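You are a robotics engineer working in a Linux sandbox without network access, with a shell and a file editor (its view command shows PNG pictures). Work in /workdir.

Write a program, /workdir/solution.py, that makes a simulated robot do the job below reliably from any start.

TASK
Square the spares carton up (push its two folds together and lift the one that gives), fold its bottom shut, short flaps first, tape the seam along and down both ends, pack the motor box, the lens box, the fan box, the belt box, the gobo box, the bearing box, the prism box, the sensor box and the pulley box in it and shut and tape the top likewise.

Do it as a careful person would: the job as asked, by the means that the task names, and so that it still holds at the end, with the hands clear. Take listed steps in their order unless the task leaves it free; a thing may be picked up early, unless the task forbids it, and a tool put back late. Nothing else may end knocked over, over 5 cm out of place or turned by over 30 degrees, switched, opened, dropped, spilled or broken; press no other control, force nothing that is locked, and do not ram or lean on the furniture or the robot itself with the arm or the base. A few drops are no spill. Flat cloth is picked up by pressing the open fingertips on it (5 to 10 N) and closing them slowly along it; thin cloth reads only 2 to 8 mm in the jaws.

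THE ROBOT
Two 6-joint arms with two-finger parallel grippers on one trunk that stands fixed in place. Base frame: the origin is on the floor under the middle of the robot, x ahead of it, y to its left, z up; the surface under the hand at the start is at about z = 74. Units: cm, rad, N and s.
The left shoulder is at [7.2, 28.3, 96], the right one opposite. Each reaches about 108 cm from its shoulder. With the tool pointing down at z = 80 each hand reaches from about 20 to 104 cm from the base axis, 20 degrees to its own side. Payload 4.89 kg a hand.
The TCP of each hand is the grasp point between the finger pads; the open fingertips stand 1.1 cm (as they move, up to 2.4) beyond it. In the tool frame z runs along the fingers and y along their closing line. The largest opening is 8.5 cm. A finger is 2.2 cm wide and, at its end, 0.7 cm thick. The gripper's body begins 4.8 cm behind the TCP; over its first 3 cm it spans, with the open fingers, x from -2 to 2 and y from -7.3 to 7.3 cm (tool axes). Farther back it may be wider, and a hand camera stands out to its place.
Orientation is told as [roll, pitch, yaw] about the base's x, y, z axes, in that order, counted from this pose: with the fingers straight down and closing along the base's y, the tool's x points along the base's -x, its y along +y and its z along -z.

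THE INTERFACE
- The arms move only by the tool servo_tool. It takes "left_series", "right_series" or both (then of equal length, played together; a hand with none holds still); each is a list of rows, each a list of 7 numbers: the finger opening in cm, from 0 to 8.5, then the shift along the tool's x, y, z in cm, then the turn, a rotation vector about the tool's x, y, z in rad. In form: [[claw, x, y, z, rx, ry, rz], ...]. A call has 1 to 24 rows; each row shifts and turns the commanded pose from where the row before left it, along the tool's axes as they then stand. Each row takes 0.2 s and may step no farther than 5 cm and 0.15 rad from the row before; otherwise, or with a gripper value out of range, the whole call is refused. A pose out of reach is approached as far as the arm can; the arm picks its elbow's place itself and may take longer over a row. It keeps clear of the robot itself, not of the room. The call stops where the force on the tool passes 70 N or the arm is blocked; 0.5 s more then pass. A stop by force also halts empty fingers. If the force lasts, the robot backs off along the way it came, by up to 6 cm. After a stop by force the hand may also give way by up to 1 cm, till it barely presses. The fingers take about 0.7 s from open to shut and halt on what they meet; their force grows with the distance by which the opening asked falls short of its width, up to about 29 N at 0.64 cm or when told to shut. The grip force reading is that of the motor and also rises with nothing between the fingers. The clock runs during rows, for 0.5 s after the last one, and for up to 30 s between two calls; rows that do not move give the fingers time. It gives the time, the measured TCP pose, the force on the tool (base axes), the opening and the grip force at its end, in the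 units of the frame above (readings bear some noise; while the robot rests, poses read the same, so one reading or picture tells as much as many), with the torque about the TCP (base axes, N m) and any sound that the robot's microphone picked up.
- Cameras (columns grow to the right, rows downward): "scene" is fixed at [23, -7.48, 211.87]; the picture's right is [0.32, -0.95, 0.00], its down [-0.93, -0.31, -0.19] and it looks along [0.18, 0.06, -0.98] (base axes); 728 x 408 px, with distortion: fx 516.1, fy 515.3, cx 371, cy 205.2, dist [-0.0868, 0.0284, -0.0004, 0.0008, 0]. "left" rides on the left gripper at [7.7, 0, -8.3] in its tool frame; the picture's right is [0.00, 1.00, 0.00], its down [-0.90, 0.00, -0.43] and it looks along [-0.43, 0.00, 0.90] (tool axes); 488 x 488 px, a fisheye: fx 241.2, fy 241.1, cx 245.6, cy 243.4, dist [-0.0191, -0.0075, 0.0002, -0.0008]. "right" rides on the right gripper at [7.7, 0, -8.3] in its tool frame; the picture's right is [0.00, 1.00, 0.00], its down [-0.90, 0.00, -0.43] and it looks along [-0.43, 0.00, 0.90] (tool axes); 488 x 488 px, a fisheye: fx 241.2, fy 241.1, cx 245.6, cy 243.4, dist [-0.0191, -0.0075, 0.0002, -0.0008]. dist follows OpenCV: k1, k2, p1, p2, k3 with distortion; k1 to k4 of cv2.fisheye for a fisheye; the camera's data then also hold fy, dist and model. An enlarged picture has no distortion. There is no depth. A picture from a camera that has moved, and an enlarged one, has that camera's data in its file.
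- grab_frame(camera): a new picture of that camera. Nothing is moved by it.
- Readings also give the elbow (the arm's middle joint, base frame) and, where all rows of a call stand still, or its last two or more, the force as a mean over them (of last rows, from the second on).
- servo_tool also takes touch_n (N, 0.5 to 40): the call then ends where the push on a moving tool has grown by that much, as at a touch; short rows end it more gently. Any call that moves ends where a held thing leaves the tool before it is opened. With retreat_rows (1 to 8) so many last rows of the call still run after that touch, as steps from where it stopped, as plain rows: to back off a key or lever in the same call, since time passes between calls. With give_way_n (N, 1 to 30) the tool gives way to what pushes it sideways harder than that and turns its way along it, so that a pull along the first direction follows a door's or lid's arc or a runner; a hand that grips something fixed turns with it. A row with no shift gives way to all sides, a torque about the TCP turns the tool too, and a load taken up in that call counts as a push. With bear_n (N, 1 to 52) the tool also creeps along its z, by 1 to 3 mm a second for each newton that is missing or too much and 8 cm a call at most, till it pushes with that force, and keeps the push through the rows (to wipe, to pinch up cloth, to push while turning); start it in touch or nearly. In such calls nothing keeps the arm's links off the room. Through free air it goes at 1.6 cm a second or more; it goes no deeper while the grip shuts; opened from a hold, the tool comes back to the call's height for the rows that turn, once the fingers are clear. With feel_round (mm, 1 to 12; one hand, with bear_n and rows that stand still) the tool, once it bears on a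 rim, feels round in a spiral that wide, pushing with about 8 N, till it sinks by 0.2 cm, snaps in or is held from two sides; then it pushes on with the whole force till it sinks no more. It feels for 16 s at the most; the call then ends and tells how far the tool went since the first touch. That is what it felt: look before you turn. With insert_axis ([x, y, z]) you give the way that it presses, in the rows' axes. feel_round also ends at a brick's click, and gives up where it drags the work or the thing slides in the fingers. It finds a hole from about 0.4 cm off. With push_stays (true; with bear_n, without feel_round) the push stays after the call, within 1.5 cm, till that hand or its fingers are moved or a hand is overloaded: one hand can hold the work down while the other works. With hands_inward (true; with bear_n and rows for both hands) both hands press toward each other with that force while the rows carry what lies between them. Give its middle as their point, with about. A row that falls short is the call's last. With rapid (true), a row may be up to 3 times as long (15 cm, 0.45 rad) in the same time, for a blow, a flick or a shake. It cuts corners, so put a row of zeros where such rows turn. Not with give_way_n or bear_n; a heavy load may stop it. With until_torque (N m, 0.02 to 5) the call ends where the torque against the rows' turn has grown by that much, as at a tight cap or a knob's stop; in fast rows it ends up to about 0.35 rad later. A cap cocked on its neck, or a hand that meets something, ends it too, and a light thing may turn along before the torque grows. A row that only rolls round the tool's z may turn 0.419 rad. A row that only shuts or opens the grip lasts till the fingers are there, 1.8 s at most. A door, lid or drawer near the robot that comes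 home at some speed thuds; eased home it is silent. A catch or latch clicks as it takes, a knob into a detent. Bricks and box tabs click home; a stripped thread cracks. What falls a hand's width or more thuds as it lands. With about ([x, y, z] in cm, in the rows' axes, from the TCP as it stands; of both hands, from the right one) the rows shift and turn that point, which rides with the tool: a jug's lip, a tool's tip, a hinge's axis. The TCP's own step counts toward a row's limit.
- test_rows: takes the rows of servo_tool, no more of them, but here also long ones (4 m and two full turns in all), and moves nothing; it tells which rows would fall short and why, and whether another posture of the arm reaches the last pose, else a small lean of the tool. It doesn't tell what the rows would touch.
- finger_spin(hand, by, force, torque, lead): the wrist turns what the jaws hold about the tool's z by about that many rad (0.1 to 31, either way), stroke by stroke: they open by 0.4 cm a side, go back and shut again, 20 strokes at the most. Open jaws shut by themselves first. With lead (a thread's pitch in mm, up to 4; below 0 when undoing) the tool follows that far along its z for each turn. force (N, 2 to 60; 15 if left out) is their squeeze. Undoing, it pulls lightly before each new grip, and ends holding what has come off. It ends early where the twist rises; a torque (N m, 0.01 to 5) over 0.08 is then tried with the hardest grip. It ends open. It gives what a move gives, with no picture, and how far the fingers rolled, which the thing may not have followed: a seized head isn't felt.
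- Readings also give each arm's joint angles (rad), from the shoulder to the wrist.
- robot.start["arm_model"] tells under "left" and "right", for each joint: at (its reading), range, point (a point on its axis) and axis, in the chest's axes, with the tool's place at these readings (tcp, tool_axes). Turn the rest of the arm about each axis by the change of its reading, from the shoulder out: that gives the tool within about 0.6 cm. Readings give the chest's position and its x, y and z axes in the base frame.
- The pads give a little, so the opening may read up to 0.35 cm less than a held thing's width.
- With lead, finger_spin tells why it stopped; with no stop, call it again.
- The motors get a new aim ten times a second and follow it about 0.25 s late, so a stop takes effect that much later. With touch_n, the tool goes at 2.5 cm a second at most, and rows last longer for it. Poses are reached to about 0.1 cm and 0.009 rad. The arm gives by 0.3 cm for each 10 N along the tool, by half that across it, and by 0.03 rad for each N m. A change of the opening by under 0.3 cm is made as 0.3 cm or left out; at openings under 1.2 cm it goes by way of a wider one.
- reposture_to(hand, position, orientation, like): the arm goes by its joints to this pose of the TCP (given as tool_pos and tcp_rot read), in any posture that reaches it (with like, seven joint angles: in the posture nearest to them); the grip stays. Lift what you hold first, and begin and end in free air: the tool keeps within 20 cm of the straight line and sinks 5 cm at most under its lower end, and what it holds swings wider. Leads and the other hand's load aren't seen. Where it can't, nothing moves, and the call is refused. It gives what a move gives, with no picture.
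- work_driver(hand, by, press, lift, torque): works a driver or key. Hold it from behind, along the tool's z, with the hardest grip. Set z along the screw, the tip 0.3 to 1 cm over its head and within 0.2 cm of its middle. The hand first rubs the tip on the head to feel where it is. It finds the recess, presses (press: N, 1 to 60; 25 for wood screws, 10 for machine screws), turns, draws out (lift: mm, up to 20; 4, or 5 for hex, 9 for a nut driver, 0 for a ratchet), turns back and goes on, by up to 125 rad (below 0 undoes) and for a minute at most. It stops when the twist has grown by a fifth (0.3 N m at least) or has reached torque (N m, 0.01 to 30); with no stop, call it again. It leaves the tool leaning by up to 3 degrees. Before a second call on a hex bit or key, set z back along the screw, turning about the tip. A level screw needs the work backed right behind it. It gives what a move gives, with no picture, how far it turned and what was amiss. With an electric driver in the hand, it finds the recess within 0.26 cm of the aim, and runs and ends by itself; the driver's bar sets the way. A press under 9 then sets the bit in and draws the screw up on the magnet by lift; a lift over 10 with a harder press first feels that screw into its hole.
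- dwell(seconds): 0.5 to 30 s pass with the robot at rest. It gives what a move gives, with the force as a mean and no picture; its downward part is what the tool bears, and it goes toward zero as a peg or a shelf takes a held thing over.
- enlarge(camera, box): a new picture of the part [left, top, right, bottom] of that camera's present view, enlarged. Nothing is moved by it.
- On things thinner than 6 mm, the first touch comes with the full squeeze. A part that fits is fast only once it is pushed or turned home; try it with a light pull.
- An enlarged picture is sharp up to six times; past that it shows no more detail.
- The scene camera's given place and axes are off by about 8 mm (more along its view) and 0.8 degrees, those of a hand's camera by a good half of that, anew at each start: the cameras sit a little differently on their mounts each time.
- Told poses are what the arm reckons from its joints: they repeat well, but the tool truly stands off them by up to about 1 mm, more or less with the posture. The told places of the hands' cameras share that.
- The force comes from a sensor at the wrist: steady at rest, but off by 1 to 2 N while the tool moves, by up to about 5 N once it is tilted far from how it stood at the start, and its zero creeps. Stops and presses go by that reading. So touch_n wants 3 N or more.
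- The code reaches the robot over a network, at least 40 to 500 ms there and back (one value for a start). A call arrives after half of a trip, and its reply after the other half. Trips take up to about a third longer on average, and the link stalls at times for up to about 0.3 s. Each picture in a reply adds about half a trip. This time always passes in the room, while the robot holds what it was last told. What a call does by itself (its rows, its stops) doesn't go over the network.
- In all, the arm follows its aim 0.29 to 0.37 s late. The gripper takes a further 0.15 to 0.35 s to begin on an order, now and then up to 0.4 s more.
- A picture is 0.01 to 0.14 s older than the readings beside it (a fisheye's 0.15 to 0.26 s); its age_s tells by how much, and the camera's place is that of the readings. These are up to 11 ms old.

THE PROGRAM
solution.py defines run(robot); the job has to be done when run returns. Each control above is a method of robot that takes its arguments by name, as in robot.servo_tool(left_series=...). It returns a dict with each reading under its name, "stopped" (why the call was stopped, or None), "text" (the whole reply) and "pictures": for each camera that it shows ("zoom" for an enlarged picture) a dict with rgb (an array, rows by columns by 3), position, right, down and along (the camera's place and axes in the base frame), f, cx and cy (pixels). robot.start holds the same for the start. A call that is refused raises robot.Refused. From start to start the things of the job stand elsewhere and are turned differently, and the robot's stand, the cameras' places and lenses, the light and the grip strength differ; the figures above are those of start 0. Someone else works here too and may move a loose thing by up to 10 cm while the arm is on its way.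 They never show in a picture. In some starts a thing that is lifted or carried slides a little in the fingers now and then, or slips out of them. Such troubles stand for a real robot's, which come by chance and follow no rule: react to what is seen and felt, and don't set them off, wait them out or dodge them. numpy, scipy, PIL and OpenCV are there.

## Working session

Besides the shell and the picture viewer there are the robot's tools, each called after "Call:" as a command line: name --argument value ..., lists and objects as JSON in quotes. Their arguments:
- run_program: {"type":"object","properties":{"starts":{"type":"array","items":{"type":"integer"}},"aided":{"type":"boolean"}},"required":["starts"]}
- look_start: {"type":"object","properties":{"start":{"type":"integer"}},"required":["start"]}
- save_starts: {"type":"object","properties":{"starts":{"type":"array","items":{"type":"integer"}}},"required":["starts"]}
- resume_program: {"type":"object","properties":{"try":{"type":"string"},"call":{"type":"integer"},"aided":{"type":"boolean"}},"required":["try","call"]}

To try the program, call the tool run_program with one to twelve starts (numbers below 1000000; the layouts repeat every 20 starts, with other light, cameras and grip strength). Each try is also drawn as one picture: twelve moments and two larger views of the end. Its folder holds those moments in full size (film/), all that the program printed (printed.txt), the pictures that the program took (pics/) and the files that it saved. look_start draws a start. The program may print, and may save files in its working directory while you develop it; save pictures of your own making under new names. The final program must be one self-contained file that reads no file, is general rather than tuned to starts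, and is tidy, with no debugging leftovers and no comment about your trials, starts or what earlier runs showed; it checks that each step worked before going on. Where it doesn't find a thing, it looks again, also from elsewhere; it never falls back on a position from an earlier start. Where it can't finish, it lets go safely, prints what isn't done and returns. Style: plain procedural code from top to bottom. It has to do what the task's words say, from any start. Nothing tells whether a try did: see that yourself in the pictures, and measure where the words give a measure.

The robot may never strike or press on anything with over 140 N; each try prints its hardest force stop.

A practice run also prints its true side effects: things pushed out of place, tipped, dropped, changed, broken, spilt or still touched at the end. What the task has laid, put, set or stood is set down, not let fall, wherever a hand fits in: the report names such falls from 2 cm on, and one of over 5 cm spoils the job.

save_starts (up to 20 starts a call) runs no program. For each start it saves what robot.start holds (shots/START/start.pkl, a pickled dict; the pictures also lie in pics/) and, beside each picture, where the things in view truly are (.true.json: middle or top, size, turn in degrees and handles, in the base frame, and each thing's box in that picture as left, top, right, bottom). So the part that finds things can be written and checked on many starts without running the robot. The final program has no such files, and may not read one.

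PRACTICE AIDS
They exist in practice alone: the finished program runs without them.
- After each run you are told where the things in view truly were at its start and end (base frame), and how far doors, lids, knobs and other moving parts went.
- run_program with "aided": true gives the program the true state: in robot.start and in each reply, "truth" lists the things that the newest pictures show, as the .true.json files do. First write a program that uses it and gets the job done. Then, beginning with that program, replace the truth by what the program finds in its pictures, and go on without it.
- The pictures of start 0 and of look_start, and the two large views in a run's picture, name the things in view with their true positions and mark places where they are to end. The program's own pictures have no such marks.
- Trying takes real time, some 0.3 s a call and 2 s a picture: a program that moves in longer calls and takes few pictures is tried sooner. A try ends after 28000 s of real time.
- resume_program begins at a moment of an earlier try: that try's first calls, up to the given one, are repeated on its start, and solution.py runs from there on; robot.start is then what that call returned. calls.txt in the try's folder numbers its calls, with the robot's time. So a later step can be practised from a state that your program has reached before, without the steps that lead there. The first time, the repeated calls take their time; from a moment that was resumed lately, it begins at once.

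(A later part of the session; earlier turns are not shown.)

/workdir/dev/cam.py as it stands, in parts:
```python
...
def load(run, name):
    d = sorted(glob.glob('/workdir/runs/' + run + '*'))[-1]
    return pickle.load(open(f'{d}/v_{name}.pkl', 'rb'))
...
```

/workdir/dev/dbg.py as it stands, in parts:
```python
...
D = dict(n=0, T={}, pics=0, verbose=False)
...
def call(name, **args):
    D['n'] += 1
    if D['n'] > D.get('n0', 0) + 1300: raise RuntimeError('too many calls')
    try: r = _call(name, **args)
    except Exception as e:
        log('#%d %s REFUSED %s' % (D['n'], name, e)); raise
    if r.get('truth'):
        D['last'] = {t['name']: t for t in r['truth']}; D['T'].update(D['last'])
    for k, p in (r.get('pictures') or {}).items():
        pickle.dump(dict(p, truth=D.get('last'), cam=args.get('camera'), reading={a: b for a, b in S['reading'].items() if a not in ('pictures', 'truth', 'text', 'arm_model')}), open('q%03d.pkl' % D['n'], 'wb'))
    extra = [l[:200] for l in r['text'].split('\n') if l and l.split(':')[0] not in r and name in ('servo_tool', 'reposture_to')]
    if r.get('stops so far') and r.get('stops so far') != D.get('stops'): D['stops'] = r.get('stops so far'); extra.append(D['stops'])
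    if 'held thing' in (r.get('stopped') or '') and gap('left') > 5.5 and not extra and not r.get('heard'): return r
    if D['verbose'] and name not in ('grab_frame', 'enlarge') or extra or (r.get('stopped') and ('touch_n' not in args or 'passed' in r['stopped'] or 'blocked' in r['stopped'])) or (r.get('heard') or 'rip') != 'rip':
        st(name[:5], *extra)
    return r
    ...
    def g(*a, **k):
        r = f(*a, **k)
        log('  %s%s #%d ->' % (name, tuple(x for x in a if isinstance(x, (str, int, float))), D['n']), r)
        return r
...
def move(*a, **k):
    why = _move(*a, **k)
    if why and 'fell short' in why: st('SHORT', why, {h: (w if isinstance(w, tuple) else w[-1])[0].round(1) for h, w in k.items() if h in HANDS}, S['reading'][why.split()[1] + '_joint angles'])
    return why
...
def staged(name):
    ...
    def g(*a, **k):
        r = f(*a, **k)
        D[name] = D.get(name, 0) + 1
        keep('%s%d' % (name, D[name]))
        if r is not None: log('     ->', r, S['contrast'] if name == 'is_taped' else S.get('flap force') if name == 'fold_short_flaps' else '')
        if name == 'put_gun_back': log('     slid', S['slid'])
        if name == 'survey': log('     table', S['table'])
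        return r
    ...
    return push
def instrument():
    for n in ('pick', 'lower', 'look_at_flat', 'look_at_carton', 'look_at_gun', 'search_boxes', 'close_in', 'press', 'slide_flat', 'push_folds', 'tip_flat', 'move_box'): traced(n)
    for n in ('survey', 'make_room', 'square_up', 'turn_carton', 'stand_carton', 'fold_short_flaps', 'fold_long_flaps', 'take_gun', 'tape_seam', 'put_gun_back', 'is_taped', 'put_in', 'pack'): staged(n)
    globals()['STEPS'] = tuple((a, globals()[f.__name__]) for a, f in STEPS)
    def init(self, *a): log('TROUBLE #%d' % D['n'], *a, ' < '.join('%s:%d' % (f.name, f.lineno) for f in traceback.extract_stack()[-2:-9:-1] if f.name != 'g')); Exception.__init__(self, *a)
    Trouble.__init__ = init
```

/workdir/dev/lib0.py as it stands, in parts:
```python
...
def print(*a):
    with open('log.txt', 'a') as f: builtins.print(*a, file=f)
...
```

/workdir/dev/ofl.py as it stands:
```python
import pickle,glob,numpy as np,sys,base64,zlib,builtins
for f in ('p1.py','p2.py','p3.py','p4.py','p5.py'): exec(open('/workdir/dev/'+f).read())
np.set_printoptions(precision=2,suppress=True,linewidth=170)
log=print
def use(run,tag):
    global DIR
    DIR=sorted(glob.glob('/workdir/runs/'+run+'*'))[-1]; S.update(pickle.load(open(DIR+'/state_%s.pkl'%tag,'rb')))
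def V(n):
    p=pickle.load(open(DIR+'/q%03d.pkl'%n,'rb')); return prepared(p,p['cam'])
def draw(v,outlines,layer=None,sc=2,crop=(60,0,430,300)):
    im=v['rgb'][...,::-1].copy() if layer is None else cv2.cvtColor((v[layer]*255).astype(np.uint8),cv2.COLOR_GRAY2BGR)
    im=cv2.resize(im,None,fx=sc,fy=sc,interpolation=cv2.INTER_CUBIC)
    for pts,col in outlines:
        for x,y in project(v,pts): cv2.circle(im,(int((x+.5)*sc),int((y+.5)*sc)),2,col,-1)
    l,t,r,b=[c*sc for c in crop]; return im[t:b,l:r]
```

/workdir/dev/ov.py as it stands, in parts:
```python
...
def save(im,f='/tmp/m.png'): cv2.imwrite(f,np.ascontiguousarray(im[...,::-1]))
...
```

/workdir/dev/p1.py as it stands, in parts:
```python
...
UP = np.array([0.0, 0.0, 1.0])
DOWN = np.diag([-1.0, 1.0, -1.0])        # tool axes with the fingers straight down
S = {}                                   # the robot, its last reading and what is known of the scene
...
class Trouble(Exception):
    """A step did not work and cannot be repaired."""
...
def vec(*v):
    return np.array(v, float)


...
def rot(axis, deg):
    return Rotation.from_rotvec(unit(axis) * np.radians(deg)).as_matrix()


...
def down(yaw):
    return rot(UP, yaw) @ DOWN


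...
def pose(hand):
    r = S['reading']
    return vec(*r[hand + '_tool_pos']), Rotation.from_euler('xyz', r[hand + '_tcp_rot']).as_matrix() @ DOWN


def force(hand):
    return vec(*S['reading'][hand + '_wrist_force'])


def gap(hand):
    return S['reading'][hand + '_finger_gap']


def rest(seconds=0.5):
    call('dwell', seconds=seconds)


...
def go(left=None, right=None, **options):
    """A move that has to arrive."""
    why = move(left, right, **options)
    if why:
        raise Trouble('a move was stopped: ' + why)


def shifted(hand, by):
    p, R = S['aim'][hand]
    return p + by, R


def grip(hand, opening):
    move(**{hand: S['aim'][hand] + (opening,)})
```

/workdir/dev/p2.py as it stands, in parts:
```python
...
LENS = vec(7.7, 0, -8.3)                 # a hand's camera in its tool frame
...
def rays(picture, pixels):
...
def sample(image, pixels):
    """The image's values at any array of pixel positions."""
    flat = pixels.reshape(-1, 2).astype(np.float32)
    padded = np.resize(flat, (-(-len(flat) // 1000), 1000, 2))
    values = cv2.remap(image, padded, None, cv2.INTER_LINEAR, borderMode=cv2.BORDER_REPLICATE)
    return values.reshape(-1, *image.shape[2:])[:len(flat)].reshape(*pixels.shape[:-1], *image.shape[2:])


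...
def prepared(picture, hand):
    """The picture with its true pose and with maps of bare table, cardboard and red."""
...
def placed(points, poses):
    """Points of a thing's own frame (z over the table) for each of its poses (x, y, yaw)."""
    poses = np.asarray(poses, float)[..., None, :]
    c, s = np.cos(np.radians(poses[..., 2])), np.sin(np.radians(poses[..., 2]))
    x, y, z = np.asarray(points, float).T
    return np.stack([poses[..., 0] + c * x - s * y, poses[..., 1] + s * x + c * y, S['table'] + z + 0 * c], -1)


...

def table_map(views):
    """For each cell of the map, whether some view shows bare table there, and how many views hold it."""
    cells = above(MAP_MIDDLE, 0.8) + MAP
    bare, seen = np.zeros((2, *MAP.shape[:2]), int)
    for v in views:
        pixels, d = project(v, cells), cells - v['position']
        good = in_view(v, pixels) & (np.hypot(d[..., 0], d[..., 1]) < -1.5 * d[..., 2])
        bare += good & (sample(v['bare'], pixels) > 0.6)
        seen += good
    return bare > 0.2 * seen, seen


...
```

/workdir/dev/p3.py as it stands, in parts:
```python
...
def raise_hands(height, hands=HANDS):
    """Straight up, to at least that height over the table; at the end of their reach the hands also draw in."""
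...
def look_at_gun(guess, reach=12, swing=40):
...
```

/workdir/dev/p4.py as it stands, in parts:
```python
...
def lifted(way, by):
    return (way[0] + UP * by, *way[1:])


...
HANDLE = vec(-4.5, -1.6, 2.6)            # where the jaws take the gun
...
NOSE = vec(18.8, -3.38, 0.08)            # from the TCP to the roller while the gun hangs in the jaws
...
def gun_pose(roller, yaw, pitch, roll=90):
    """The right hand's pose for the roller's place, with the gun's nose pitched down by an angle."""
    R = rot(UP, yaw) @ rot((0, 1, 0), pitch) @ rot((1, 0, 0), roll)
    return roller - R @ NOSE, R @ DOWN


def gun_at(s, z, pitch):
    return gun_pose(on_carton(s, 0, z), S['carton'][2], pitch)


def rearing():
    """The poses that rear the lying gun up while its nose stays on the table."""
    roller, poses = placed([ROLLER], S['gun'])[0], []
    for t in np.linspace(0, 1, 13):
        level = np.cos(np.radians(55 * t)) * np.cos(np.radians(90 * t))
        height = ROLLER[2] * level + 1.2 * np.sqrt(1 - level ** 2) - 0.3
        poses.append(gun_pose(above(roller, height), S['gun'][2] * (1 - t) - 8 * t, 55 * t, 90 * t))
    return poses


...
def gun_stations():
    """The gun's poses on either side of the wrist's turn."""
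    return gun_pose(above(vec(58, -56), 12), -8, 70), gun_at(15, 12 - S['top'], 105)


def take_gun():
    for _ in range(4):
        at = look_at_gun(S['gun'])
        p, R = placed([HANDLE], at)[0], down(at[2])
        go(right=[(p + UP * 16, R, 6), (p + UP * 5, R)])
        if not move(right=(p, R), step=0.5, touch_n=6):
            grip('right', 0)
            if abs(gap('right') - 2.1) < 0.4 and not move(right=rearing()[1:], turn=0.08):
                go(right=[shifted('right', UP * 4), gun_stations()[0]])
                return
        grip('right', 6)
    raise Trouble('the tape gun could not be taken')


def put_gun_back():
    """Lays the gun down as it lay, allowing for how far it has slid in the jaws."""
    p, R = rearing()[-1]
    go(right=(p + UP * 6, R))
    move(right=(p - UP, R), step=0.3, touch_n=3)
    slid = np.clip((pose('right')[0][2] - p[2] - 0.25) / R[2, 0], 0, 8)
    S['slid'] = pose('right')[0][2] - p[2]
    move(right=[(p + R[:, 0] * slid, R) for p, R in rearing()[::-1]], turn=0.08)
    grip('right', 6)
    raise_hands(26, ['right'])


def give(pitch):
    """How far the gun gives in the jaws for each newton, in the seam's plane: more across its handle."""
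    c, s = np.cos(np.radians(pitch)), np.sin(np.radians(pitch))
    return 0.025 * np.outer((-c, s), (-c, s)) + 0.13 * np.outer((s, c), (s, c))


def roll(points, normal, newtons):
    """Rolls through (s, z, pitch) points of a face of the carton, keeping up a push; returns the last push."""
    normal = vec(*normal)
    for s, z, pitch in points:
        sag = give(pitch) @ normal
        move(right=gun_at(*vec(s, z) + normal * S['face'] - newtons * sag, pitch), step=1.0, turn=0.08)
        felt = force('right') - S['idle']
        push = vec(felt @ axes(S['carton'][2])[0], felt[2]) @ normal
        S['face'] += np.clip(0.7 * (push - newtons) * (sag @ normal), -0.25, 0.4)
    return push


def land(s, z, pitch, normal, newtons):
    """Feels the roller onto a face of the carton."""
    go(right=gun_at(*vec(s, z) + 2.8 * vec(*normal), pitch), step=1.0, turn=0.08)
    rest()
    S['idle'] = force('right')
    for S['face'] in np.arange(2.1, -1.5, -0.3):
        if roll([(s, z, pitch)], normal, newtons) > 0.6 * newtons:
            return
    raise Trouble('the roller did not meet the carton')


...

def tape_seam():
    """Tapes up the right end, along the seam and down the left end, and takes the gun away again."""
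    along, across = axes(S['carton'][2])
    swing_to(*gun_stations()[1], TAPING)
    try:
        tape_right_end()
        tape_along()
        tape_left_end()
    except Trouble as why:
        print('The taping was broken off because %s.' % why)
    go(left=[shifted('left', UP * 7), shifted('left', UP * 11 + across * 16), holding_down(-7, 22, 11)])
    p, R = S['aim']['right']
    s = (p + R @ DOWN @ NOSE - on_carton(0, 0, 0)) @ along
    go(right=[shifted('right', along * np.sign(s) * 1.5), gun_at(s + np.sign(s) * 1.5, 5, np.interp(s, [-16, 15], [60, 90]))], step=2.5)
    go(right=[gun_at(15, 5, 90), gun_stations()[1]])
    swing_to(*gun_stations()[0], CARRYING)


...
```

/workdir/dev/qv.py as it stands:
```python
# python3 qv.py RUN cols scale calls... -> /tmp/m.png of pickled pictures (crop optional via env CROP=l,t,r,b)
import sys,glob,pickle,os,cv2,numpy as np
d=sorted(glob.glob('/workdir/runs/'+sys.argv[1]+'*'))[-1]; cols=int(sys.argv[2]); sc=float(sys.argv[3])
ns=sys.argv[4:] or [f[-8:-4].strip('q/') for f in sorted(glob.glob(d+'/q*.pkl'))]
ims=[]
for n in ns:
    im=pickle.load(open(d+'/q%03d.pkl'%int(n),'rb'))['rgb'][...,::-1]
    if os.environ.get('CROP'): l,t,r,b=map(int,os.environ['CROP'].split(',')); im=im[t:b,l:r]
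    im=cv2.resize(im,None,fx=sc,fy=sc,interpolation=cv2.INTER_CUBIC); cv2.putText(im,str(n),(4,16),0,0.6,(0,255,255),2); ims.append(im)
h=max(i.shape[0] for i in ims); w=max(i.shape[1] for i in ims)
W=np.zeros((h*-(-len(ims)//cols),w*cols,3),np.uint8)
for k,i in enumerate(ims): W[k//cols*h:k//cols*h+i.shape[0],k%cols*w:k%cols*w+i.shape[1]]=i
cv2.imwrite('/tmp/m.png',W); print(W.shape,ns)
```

```bash
cd /workdir; sed -n '/gun grip #239/,/gun grip #316/p' runs/073_start121/log.txt | cut -c1-260; echo; sed -n '/gun grip #256/,$p' runs/073_start125/log.txt | cut -c1-420; grep -H "^   gun" runs/073_start{118,122,123,124,126,127,129,130,132}/log.txt | awk '$(NF-2)>92' | cut -c9-150; cd dev; python3 qv.py 073_start125 4 0.9 $(ls ../runs/073_start125/q*.pkl | sed 's/.*q//; s/.pkl//' | tail -12 | sed -n '1,8p')
```

```text
   gun grip #239 centre [4.61 1.71 0.06] handle [-4.78  0.06  0.11] 0 2.2 33.0
== take_gun1 at #244 t430 mine [ 50.71 -14.93 -54.31] true [44.4, -19.4, 86.4] -54.0 90 in [50.6, -14.9, 90.6] -54.0 bbf=88 bw=92 fbf=89 lbf=90 lw=88 rbf=90 rw=88
  press('left', 16) #250 -> -0.27192237308418576
TROUBLE #264 the roller did not meet the carton land:1188 < tape_right_end:1196 < tape_seam:1240 < seal:1283 < shut_bottom:1392
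== tape_seam1 at #269 t461 mine [ 50.71 -14.93 -54.31] true [44.2, -19.5, 86.4] -54.0 90 in [50.4, -15.1, 90.6] -54.0 bbf=52 bw=92 fbf=52 lbf=88 lw=88 rbf=88 rw=88
#274 servo t475 L [ 64.5   3.7 104. ] [-0.4  0.4 -0.4] 7.04 R [ 39.6 -63.1  81.1] [ 1.7 -0.3  3.7] 0.59 stopped in row 24 (right hand): the force on the tool passed its limit at 101 N (the readings are from after the stop); the commanded pose is now the measur
== put_gun_back1 at #276 t479 mine [ 50.71 -14.93 -54.31] true [44.2, -19.5, 86.4] -54.0 90 in [50.4, -15.1, 90.6] -54.0 bbf=52 bw=92 fbf=52 lbf=88 lw=88 rbf=88 rw=88
     slid -1.0587467874995724
  look_at_carton() #281 -> 0
== is_taped1 at #286 t488 mine [ 50.52 -15.22 -54.23] true [44.2, -19.5, 86.4] -54.0 90 in [50.4, -15.1, 90.6] -54.0 bbf=52 bw=92 fbf=52 lbf=88 lw=88 rbf=88 rw=88
     -> False [ 0.02  0.06  0.16  0.22  0.23  0.13  0.13  0.03  0.13  0.23  0.39  0.    0.    0.01  0.    0.   -0.    0.    0.  ]
  press('right', 22) #290 -> -0.17213850127480534
  press('left', 26) #296 -> -0.15844806668991557
== fold_long_flaps2 at #297 t512 mine [ 50.52 -15.22 -54.23] true [44.2, -19.5, 86.4] -54.0 90 in [50.5, -15.0, 90.6] -54.0 bbf=90 bw=92 fbf=90 lbf=90 lw=88 rbf=90 rw=88
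     -> True 
  look_at_carton() #304 -> 0
  look_at_gun() #311 -> [ 44.17 -62.14 -13.57]
   gun grip #316 centre [4.5  1.71 0.11] handle [-4.87  0.04  0.12] 0 2.2 32.3

   gun grip #256 centre [4.56 1.68 0.09] handle [-4.78  0.05  0.13] 0 2.2 44.6
   gun after take_gun #260 centre [4.51 1.75 0.18] handle [-4.83  0.07  0.05] 89 2.2 44.8
== take_gun1 at #260 t478 mine [ 50.94 -15.08 -55.74] true [44.7, -19.3, 86.4] -55.0 90 in [51.0, -14.9, 90.6] -55.0 bbf=90 bw=92 fbf=90 lbf=90 lw=88 rbf=90 rw=88
   gun before tape_right_end #263 centre [4.51 1.74 0.18] handle [-4.86  0.03  0.06] 90 2.2 44.5
     roll #280 2.2 11.3,-5.4@110:0.5/1.9 11.3,-5.4@110:0.8/1.6 11.3,-5.4@110:3.1/1.3 11.3,-5.4@110:4.5/1.1 11.3,-5.4@110:5.4/1.1 11.3,-5.4@110:5.2/1.1 11.3,-4.7@110:4.4/1.0r 11.3,-4.1@110:4.9/1.0 11.3,-3.4@110:4.7/0.9r 11.3,-2.7@110:5.5/0.9 11.3,-2.1@110:5.3/0.9 11.3,-1.4@110:4.7/0.8r 11.3,-0.7@110:5.4/0.8 11.3,-0.1@110:5.4/0.8 11.3,0.6@110:0.1/0.5r
#281 servo t502 L [46.  -9.5 92.7] [-2.3  0.7  6.4] 7.15 R [ 60.6 -29.1 111.1] [ 3.3 -2.8 -1.8] 0.0 stopped in row 7 (right hand): the held thing left the tool; snap
TROUBLE #296 the roller did not meet the carton land:1188 < tape_right_end:1199 < tape_seam:1240 < seal:1283 < shut_bottom:1392
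== tape_seam1 at #300 t527 mine [ 50.94 -15.08 -55.74] true [44.3, -19.6, 86.4] -55.0 90 in [50.6, -15.2, 90.6] -55.0 bbf=90 bw=92 fbf=90 lbf=90 lw=88 rbf=90 rw=88
== put_gun_back1 at #308 t546 mine [ 50.94 -15.08 -55.74] true [44.3, -19.6, 86.4] -55.0 90 in [50.6, -15.2, 90.6] -55.0 bbf=90 bw=92 fbf=90 lbf=90 lw=88 rbf=90 rw=88
     slid -1.1387467874995991
  look_at_carton() #313 -> 0
== is_taped1 at #318 t557 mine [ 50.57 -15.38 -55.45] true [44.3, -19.6, 86.4] -55.0 90 in [50.6, -15.2, 90.6] -55.0 bbf=90 bw=92 fbf=90 lbf=90 lw=88 rbf=90 rw=88
     -> False [ 0.03  0.01  0.01  0.01  0.01  0.01  0.02  0.01  0.02  0.05  0.81 -0.   -0.   -0.    0.01  0.73  0.71  0.74  0.75]
  press('right', 22) #322 -> -0.18021041512355584
  press('left', 26) #326 -> -0.04798152503849451
== fold_long_flaps2 at #327 t580 mine [ 50.57 -15.38 -55.45] true [44.4, -19.5, 86.4] -55.0 90 in [50.7, -15.1, 90.6] -55.0 bbf=90 bw=92 fbf=90 lbf=90 lw=88 rbf=90 rw=88
     -> True 
  look_at_carton() #334 -> 0
TROUBLE #353 the tape gun was not found look_at_gun:676 < take_gun:1138 < seal:1282 < shut_bottom:1392
END #356
_start118/log.txt:   gun before put_gun_back #260 centre [ 4.85  1.74 -0.25] handle [-4.51 -0.02  0.53] 94 2.21 34.7
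_start118/log.txt:   gun before tape_right_end #551 centre [ 4.57  1.72 -0.2 ] handle [-4.8  -0.    0.45] 94 2.21 34.6
_start118/log.txt:   gun before put_gun_back #628 centre [ 5.02  1.64 -0.31] handle [-4.3  -0.01  0.44] 95 2.21 34.7
_start123/log.txt:   gun after take_gun #242 centre [ 4.58  1.77 -0.2 ] handle [-4.79 -0.    0.44] 93 2.2 23.5
_start123/log.txt:   gun before tape_right_end #245 centre [ 4.55  1.79 -0.14] handle [-4.82  0.07  0.4 ] 93 2.2 23.4
_start123/log.txt:   gun after take_gun #615 centre [ 4.32  1.72 -0.11] handle [-4.93  0.03  0.38] 93 2.2 24.0
_start123/log.txt:   gun before tape_right_end #618 centre [ 4.31  1.75 -0.21] handle [-4.96 -0.    0.36] 93 2.2 23.9
_start123/log.txt:   gun before put_gun_back #697 centre [ 4.48  1.68 -0.1 ] handle [-4.82  0.07  0.35] 93 2.2 23.6
_start127/log.txt:   gun after take_gun #188 centre [ 4.69  1.79 -0.1 ] handle [-4.65  0.09  0.36] 93 2.2 20.6
_start127/log.txt:   gun before tape_right_end #191 centre [ 4.73  1.72 -0.14] handle [-4.65 -0.    0.33] 93 2.2 21.1
_start127/log.txt:   gun before put_gun_back #268 centre [ 4.93  1.7  -0.16] handle [-4.4   0.02  0.48] 94 2.2 20.6
_start127/log.txt:   gun after take_gun #564 centre [ 4.8   1.71 -0.21] handle [-4.54  0.01  0.29] 93 2.2 20.8
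_start127/log.txt:   gun before tape_right_end #567 centre [ 4.76  1.71 -0.17] handle [-4.52  0.04  0.26] 93 2.2 20.5
_start127/log.txt:   gun before put_gun_back #645 centre [ 5.19  1.75 -0.25] handle [-4.18 -0.02  0.34] 93 2.2 20.7
_start129/log.txt:   gun before tape_right_end #258 centre [ 4.61  1.73 -0.11] handle [-4.64 -0.05  0.35] 93 2.21 23.5
_start129/log.txt:   gun after take_gun #623 centre [ 4.48  1.73 -0.21] handle [-4.89 -0.01  0.45] 93 2.21 23.8
_start129/log.txt:   gun before tape_right_end #626 centre [ 4.43  1.77 -0.19] handle [-4.94  0.02  0.38] 94 2.21 23.2
_start130/log.txt:   gun before put_gun_back #299 centre [ 5.25  1.76 -0.91] handle [-3.87  0.01  1.4 ] 104 2.2 28.1
_start130/log.txt:   gun after take_gun #590 centre [ 4.58  1.79 -0.13] handle [-4.79 -0.01  0.33] 93 2.2 28.0
_start130/log.txt:   gun before tape_right_end #593 centre [ 4.63  1.75 -0.15] handle [-4.75  0.04  0.35] 93 2.2 27.4
_start132/log.txt:   gun after take_gun #229 centre [ 4.56  1.71 -0.16] handle [-4.73  0.08  0.41] 93 2.2 19.7
_start132/log.txt:   gun before tape_right_end #232 centre [ 4.65  1.73 -0.19] handle [-4.7  -0.08  0.43] 93 2.2 19.7
_start132/log.txt:   gun before put_gun_back #308 centre [ 4.78  1.7  -0.13] handle [-4.52  0.08  0.33] 93 2.2 20.4
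_start132/log.txt:   gun after take_gun #597 centre [ 4.52  1.73 -0.24] handle [-4.82  0.1   0.4 ] 94 2.2 19.0
_start132/log.txt:   gun before tape_right_end #600 centre [ 4.56  1.7  -0.23] handle [-4.83  0.01  0.37] 94 2.2 20.2
_start132/log.txt:   gun before put_gun_back #673 centre [ 4.83  1.63 -0.16] handle [-4.57  0.04  0.3 ] 93 2.2 19.5
(878, 1756, 3) ['312', '313', '316', '317', '331', '334', '338', '341']
```

View /tmp/m.png

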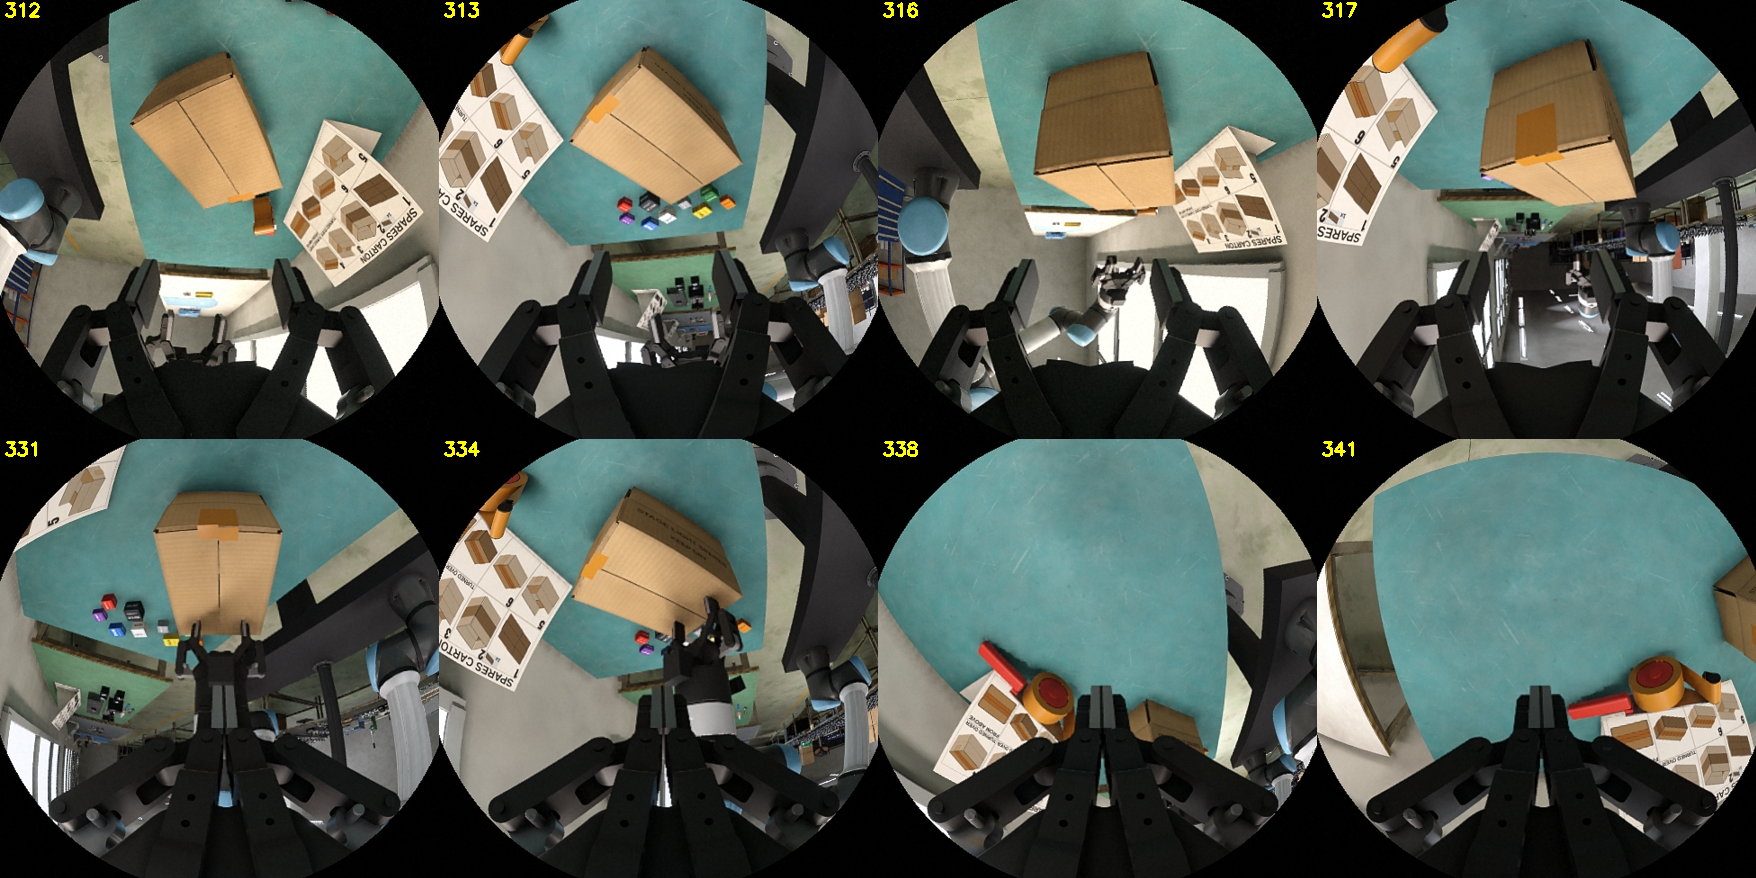

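```bash
cd /workdir
for d in runs/06[2-8]_* runs/07[23]_*; do n=$(grep -c "held thing" $d/log.txt); [ $n -gt 0 ] && { echo "$d"; grep "held thing" $d/log.txt | sed 's/stopped in/ /; s/the held thing left the tool//' | cut -c1-170; }; done; ls -d runs/06[2-8]_* runs/07[23]_* | wc -l
```

```text
runs/064_start104
#579 servo t1222 L [54.4 35.9 93.2] [-0.2 -0.7 -1.3] 0.0 R [ 45.2 -41.7 121.4] [ 1.   0.1 -1. ] 6.05   row 4 (left hand): ;  
runs/064_start108
#43 servo t66 L [72.8 11.3 81. ] [-0.2  0.2 -0.6] 3.99 R [ 47.9 -54.  103.9] [ 0.  -0.2 -0.1] 8.53   row 4 (left hand): ;  
#464 servo t797 L [62.   4.1 96.5] [ 0.5  0.1 -0.6] 0.0 R [ 45.2 -42.2 121.4] [-0.6 -0.5 -0.4] 6.01   row 4 (left hand): ;  thud
#524 servo t902 L [ 50.  -14.3  96.7] [ 0.  -0.5 -0.3] 0.0 R [ 45.2 -42.2 121.4] [-1.  -0.9 -0.6] 6.01   row 8 (left hand): ;  thud
runs/073_start108
#82 servo t134 L [49.4 20.  81.2] [ 0.3 -0.2 -0.7] 1.95 R [ 48.  -54.  103.9] [ 0.2 -0.1  0. ] 8.53   row 6 (left hand): ;  
runs/073_start125
#281 servo t502 L [46.  -9.5 92.7] [-2.3  0.7  6.4] 7.15 R [ 60.6 -29.1 111.1] [ 3.3 -2.8 -1.8] 0.0   row 7 (right hand): ; snap
runs/073_start126
#69 servo t116 L [61.6 14.7 81.3] [ 0.1 -0.2 -0.4] 0.0 R [ 48.  -53.8 104. ] [-0.1  0.6  0.1] 8.52   row 5 (left hand): ;  
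#420 servo t752 L [69.8 19.4 81.4] [-1.6  1.1 -0.4] 3.55 R [ 45.2 -42.1 121.4] [0.6 0.  1.6] 5.92   row 4 (left hand): ;  
#430 servo t768 L [68.6 19.9 81.6] [-0.5  0.9 -0.7] 1.39 R [ 45.2 -42.1 121.4] [0.3 0.3 1.4] 5.92   row 1 (left hand): ;  
runs/073_start130
#81 servo t136 L [41.1 -1.3 81.3] [-0.3 -0.4 -0.1] 3.55 R [ 48.  -54.  103.9] [0.2 0.8 0.9] 8.51   row 4 (left hand): ;  
42
```

```bash
cd /workdir/dev; cat > g1.py <<'E'
exec(open('/workdir/dev/ofl.py').read())
import re,os
def seat(v, p, R, dbg=False):
    light = (v['smooth'] / 255) ** 2.2
    excess = light[..., 0] - light[..., 1:].max(-1)
    red = excess > 0.45 * light[..., 0]
    labels = cv2.connectedComponents(red.astype(np.uint8))[1]
    handle = labels == labels[170, 245]
    rows = np.flatnonzero(handle[:200].sum(1) > 40)
    rear = rows[0]; rows = rows[20:]
    first = handle[rows].argmax(1); width = handle[rows].sum(1)
    sides = [rays(v, np.column_stack([first - 0.5 + k * width, rows])) @ R for k in (0, 1)]
    a, b = [s / s[:, 2:] for s in sides]
    eye = (v['position'] - p) @ R
    depth = 2.2 / (b[:, 1] - a[:, 1])
    pts = eye + (a + b) / 2 * depth[:, None]
    end = rays(v, vec(first[0] + width[0] / 2, rear - 0.5)) @ R
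    return pts, eye, end / end[2], rear
if __name__=='__main__':
    out=[]
    for d in sorted(glob.glob('/workdir/runs/073_*')):
        use(os.path.basename(d),'survey1')
        for m in re.finditer(r'gun (.*?) #(\d+) centre \[(.*?)\] handle \[(.*?)\]',open(d+'/log.txt').read()):
            n=int(m[2]); c=vec(*map(float,m[3].split())); h=vec(*map(float,m[4].split()))
            q=pickle.load(open(d+'/q%03d.pkl'%n,'rb')); S['reading']=q['reading']; v=prepared(q,'right'); p,R=pose('right')
            try: pts,eye,end,rear=seat(v,p,R)
            except Exception as e: print(d[-3:],n,m[1],'ERR',e); continue
            th=np.degrees(np.arctan((h[2]-c[2])/9.35))
            zs=[np.median(pts[(pts[:,0]>lo)&(pts[:,0]<=hi),2]) for lo,hi in ((7.5,10.5),(5.5,7.5),(3,5.5))]
            out.append((int(d[-3:]),n,m[1]=='grip',c[0]-4.5,th,*zs,eye[0],eye[2],end[0],rear))
            print(d[-3:],n,m[1][:12].ljust(12),'dx %.2f th %.1f'%(c[0]-4.5,th),vec(*zs),'xr %.2f'%(eye[0]+end[0]*(zs[0]-eye[2])),rear) if int(d[-3:]) in (108,118,130,132) else 0
    np.save('/tmp/g1.npy',out)
E
python3 g1.py 2>&1 | grep -v -i warn | head -70
```

```text
  return _methods._mean(a, axis=axis, dtype=dtype,
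  ret = ret.dtype.type(ret / rcount)
108 230 grip         dx -0.04 th 0.2 [-1.11 -1.13   nan] xr 10.93 32
108 235 after take_g dx 0.04 th 1.6 [-1.1  -1.12   nan] xr 10.96 30
108 238 before tape_ dx 0.06 th 1.2 [-1.11 -1.3    nan] xr 10.88 32
108 316 before put_g dx 0.65 th 4.6 [-1.58 -1.57   nan] xr 10.20 46
108 360 grip         dx -0.04 th 0.2 [-1.15 -1.14   nan] xr 10.91 32
108 365 after take_g dx 0.01 th 1.6 [-0.97 -1.09   nan] xr 11.00 31
108 368 before tape_ dx 0.02 th 1.2 [-1.07 -1.2    nan] xr 10.85 33
108 446 before put_g dx 0.40 th 2.4 [-1.24 -1.24   nan] xr 10.60 38
108 736 grip         dx -0.08 th 0.1 [-1.11 -1.12   nan] xr 10.98 31
108 741 after take_g dx 0.00 th 1.1 [-1.02 -1.1    nan] xr 11.00 30
108 744 before tape_ dx -0.04 th 1.3 [-1.06 -1.24   nan] xr 10.90 32
108 825 before put_g dx 0.28 th 3.4 [-1.45 -1.42   nan] xr 10.65 34
118 175 grip         dx -0.07 th 0.1 [-1.25 -1.27 -1.31] xr 10.88 11
118 180 after take_g dx -0.09 th 1.7 [-1.37 -1.34 -1.35] xr 10.91 9
118 183 before tape_ dx -0.03 th 1.5 [-1.21 -1.37 -1.29] xr 10.94 10
118 260 before put_g dx 0.35 th 4.8 [-1.9  -1.73 -1.64] xr 10.45 11
118 543 grip         dx -0.23 th 0.1 [-1.22 -1.28 -1.29] xr 11.01 8
118 548 after take_g dx -0.20 th 1.0 [-1.35 -1.3  -1.25] xr 11.03 6
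118 551 before tape_ dx 0.07 th 4.0 [-1.72 -1.74 -1.61] xr 10.86 6
118 628 before put_g dx 0.52 th 4.6 [-1.89 -1.75 -1.74] xr 10.28 18
130 211 grip         dx 0.07 th 0.2 [-0.74 -0.75   nan] xr 10.93 48
130 216 after take_g dx 0.08 th 2.1 [-0.99 -0.97   nan] xr 10.80 47
130 219 before tape_ dx 0.07 th 2.7 [-1.04 -1.16   nan] xr 10.71 49
130 299 before put_g dx 0.75 th 13.9 [-3.17 -2.89   nan] xr 9.51 67
130 585 grip         dx 0.02 th 0.2 [-0.74 -0.76   nan] xr 10.92 48
130 590 after take_g dx 0.08 th 2.8 [-1.09 -1.02   nan] xr 10.80 46
130 593 before tape_ dx 0.13 th 3.1 [-1.11 -1.19   nan] xr 10.71 48
130 670 before put_g dx 0.18 th 2.3 [-0.95 -0.87   nan] xr 10.73 49
132 224 grip         dx 0.09 th 0.0 [-0.83 -0.84   nan] xr 10.95 25
132 229 after take_g dx 0.06 th 3.5 [-1.4  -1.37   nan] xr 10.80 21
132 232 before tape_ dx 0.15 th 3.8 [-1.43 -1.43   nan] xr 10.69 23
132 308 before put_g dx 0.28 th 2.8 [-1.28 -1.2    nan] xr 10.59 29
132 592 grip         dx -0.02 th 0.0 [-0.83 -0.82   nan] xr 11.04 23
132 597 after take_g dx 0.02 th 3.9 [-1.47 -1.37   nan] xr 10.85 19
132 600 before tape_ dx 0.06 th 3.7 [-1.44 -1.42   nan] xr 10.82 20
132 673 before put_g dx 0.33 th 2.8 [-1.29 -1.24   nan] xr 10.59 29
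```

```bash
cd /workdir/dev; cat > g2.py <<'E'
exec(open('/workdir/dev/ofl.py').read())
import re,os,warnings; warnings.filterwarnings('ignore')
def seat(v, R, G=2.2, K=3, mode=0):
    light = (v['rgb'] / np.float32(255)) ** G
    labels = cv2.connectedComponents((v['red'] > 0.5).astype(np.uint8))[1]
    handle = labels == labels[150, 245]
    rear = (handle.sum(1) > 40).argmax()
    lines = np.arange(rear + 15, rear + 120)
    first = handle[lines].argmax(1)
    sides = []
    for column, out in ((first - 0.5, -1), (first + handle[lines].sum(1) - 0.5, 1)):
        steps = np.arange(-K - 0.5, K + 1)
        pixels = np.stack([column[:, None] + out * steps, lines[:, None] + 0 * steps], -1)
        profile = sample(light, pixels)
        if mode == 0:
            profile = profile - profile[:, -1:]
            share = (profile * profile[:, :1]).sum(-1) / (profile[:, :1] ** 2).sum(-1)
        else:
            e = profile @ vec(1, -0.5, -0.5); e = e - e[:, -1:]; share = e / e[:, :1]
        ray = rays(v, np.column_stack([column + out * (np.clip(share, 0, 1).sum(1) - K - 1), lines])) @ R
        sides.append(ray / ray[:, 2:])
    depth = 2.2 / (sides[1][:, 1] - sides[0][:, 1])
    pts = LENS + (sides[0] + sides[1]) / 2 * depth[:, None]
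    end = rays(v, vec(245, rear)) @ R
    return pts, end / end[2]
data=[]
for d in sorted(glob.glob('/workdir/runs/073_*')):
    use(os.path.basename(d),'survey1')
    for m in re.finditer(r'gun (.*?) #(\d+) centre \[(.*?)\] handle \[(.*?)\]',open(d+'/log.txt').read()):
        n=int(m[2]); c=vec(*map(float,m[3].split())); h=vec(*map(float,m[4].split()))
        q=pickle.load(open(d+'/q%03d.pkl'%n,'rb')); S['reading']=q['reading']; v=prepared(q,'right'); p,R=pose('right')
        data.append((d[-3:],n,m[1],v,R,c,h))
if __name__=='__main__':
  for G in (1,2.2):
   for K in (2,3,4):
    for mode in (0,1):
        E={}
        for s,n,tag,v,R,c,h in data:
            pts,end=seat(v,R,G,K,mode)
            if tag=='grip': z0=np.median(pts[:,2]); continue
            th=np.degrees(np.median((z0-pts[:,2])/pts[:,0])); tt=np.degrees(np.arctan((h[2]-c[2]-0.025)/9.35))
            E.setdefault(tag,[]).append(th-tt)
        print(G,K,mode,' | '.join('%s %.2f sd %.2f max %.1f'%(t[-9:],np.mean(e),np.std(e),np.abs(e).max()) for t,e in E.items()))
E
python3 g2.py 2>&1 | head -70
```

```text
1 2 0  take_gun -0.28 sd 0.51 max 1.4 | right_end -0.50 sd 0.44 max 1.4 | _gun_back -0.10 sd 0.94 max 3.9
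1 2 1  take_gun -0.32 sd 0.50 max 1.5 | right_end -0.43 sd 0.52 max 1.4 | _gun_back -0.12 sd 0.97 max 4.0
1 3 0  take_gun -0.12 sd 0.49 max 1.4 | right_end -0.48 sd 0.50 max 1.8 | _gun_back 0.04 sd 0.85 max 3.7
1 3 1  take_gun -0.12 sd 0.47 max 1.3 | right_end -0.24 sd 0.51 max 1.2 | _gun_back 0.06 sd 0.96 max 4.2
1 4 0  take_gun -0.02 sd 0.52 max 1.3 | right_end -0.49 sd 0.53 max 2.0 | _gun_back 0.09 sd 0.84 max 3.6
1 4 1  take_gun -0.04 sd 0.45 max 1.2 | right_end -0.09 sd 0.52 max 1.2 | _gun_back 0.11 sd 0.98 max 4.4
2.2 2 0  take_gun 0.16 sd 0.50 max 1.3 | right_end -0.04 sd 0.48 max 1.2 | _gun_back 0.30 sd 0.87 max 4.0
2.2 2 1  take_gun 0.49 sd 0.45 max 1.7 | right_end 0.59 sd 0.69 max 2.2 | _gun_back 0.70 sd 0.91 max 4.6
2.2 3 0  take_gun 0.63 sd 0.50 max 1.8 | right_end 0.29 sd 0.56 max 1.3 | _gun_back 0.74 sd 0.78 max 4.0
2.2 3 1  take_gun 1.03 sd 0.48 max 2.2 | right_end 1.33 sd 0.65 max 2.7 | _gun_back 1.16 sd 0.92 max 5.0
2.2 4 0  take_gun 0.99 sd 0.59 max 2.3 | right_end 0.53 sd 0.62 max 1.7 | _gun_back 1.05 sd 0.82 max 4.4
2.2 4 1  take_gun 1.30 sd 0.50 max 2.5 | right_end 1.83 sd 0.71 max 3.2 | _gun_back 1.42 sd 0.96 max 5.4
```

```bash
cd /workdir/dev; mkdir -p bak073; cp p[1-5].py bak073/; python3 - <<'E'
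s=open('p2.py').read()
s=s.replace('''def table_map(views):''','''def handle_in_jaws():
    """How far behind and above the TCP the held gun's handle runs, from its width row by row; its end comes first."""
    v, R = view('right'), pose('right')[1]
    labels = cv2.connectedComponents((v['red'] > 0.5).astype(np.uint8))[1]
    handle = labels == np.bincount(labels[80:200, 200:290].ravel(), minlength=2)[1:].argmax() + 1
    lines = (handle.sum(1) > 40).argmax() + np.arange(15, 120)
    redness = v['rgb'].astype(np.float32) @ np.float32([1, -0.5, -0.5])
    sides = []
    for border, out in ((handle[lines].argmax(1), -1), (handle.shape[1] - handle[lines, ::-1].argmax(1), 1)):
        profile = sample(redness, np.stack(np.broadcast_arrays(border[:, None] + out * np.arange(-4.5, 5) - 0.5, lines[:, None]), -1))
        share = np.clip((profile - profile[:, -1:]) / np.maximum(profile[:, :1] - profile[:, -1:], 1), 0, 1)
        ray = rays(v, np.column_stack([border + out * (share.sum(1) - 5) - 0.5, lines - 15 * (lines == lines[0])])) @ R
        sides.append(ray / ray[:, 2:])
    depths = 2.2 / np.maximum(sides[1][:, 1] - sides[0][:, 1], 0.05)
    depths[0] = np.median(depths[1:16])
    points = LENS + (sides[0] + sides[1]) / 2 * depths[:, None]
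    return points[:, 0], -points[:, 2]


def table_map(views):''')
open('p2.py','w').write(s)
s=open('p4.py').read()
s=s.replace('''    return roller - R @ NOSE, R @ DOWN
''','''    return roller - R @ (NOSE + (S['slid'], 0, 0)), R @ rot((0, 1, 0), -S['tipped']) @ DOWN
''')
s=s.replace('''def rearing():
    """The poses that rear the lying gun up while its nose stays on the table."""
''','''def has_gun():
    return abs(gap('right') - 2.1) < 0.4


def see_slide():
    """Measures how far the gun has slid and tipped in the jaws since it was gripped."""
    if not has_gun():
        raise Trouble('the tape gun slipped out of the jaws')
    (back, up), (first_back, first_up) = handle_in_jaws(), S['handle']
    level, radius = np.median(first_up), np.maximum(np.hypot(back, up), 4)
    tipped = np.degrees(np.median(np.arctan2(up, back) - np.arcsin(np.clip(level / radius, -1, 1))))
    slid = np.hypot(first_back[0], first_up[0]) - radius[0]
    if abs(tipped) < 25 and -1 < slid < 6:
        S.update(slid=slid, tipped=tipped)


def rearing():
    """The poses that rear the lying gun up while its nose stays on the table."""
''')
a=s.index('def take_gun'); b=s.index('def give(')
s=s[:a]+'''def take_gun():
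    for _ in range(5):
        at = look_at_gun(S['gun'])
        p, R = placed([HANDLE], at)[0], down(at[2])
        go(right=[(p + UP * 16, R, 6), (p + UP * 5, R)])
        if not move(right=(p, R), step=0.5, touch_n=6):
            grip('right', 0)
            S.update(handle=handle_in_jaws(), slid=0, tipped=0)
            if has_gun() and not move(right=rearing()[1:], turn=0.08):
                go(right=[shifted('right', UP * 4), gun_stations()[0]])
                if has_gun():
                    return
        grip('right', 6)
    raise Trouble('the tape gun could not be taken')


def put_gun_back():
    """Lays the gun down as it lay."""
    see_slide()
    poses = [lifted(way, 0.7) for way in rearing()[::-1]]
    go(right=lifted(poses[0], 6))
    move(right=poses, step=1.5, turn=0.08)
    move(right=shifted('right', -UP * 1.2), step=0.1, touch_n=4)
    grip('right', 6)
    raise_hands(26, ['right'])


'''+s[b:]
s=s.replace('''    go(right=gun_at(*vec(s, z) + 2.8 * vec(*normal), pitch), step=1.0, turn=0.08)
    rest()
    S['idle']''','''    for settle in (see_slide, rest):
        go(right=gun_at(*vec(s, z) + 2.8 * vec(*normal), pitch), step=1.0, turn=0.08)
        settle()
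    S['idle']''')
s=s.replace('''        felt = force('right') - S['idle']
''','''        if not has_gun():
            raise Trouble('the tape gun slipped out of the jaws')
        felt = force('right') - S['idle']
''')
s=s.replace('''            tape_seam()
            put_gun_back()
''','''            tape_seam()
            if has_gun():
                put_gun_back()
''')
open('p4.py','w').write(s)
s=open('dbg.py').read().replace("""        if name == 'put_gun_back': log('     slid', S['slid'])\n""","").replace("if 'held thing' in (r.get('stopped') or '') and gap('left') > 5.5 and not","if 'held thing' in (r.get('stopped') or '') and gap('left') > 5.5 and gap('right') > 3 and not")
s=s.replace("def instrument():","""_see_slide = see_slide
def see_slide():
    _see_slide(); g = D.get('last', {}).get('red tape gun'); p, R = pose('right'); true = ''
    if g: c, h = [(vec(*x) - p) @ R @ DOWN for x in (g['centre'], g['handles'][0])]; true = '%.2f %.1f' % (c[0] - 4.5, np.degrees(np.arctan((h[2] - c[2] - 0.025) / 9.35)))
    log('   slide #%d %.2f %.1f true' % (D['n'], S['slid'], S['tipped']), true)
def instrument():""")
open('dbg.py','w').write(s)
E
cat > g3.py <<'E'
exec(open('/workdir/dev/g2.py').read().replace("__name__=='__main__'","0"))
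E=[]
for s,n,tag,v,R,c,h in data:
    view=lambda hand: v; pose=lambda hand:(0,R); gap=lambda h:2.2
    if tag=='grip': S.update(handle=handle_in_jaws(),slid=0,tipped=0); c0=c[0]; continue
    see_slide(); e=(S['slid']-(c[0]-c0),S['tipped']-np.degrees(np.arctan((h[2]-c[2]-0.025)/9.35))); E.append(e)
    if abs(e[0])>0.2 or abs(e[1])>1: print(s,n,tag,S['slid'],S['tipped'],vec(*e))
print(np.mean(E,0),np.std(E,0))
E
python3 g3.py
```

```text
108 365 after take_gun 0.021387513445867867 0.26006942773768416 [-0.03 -1.18]
108 368 before tape_right_end 0.05310161682556114 -0.026691350063973246 [-0.01 -1.04]
121 323 before tape_right_end 0.08522861827370853 2.8590374717018157 [0.03 1.17]
130 299 before put_gun_back 0.6975464932838431 17.165953383714463 [0.02 3.43]
[ 0.01 -0.03] [0.06 0.61]
```

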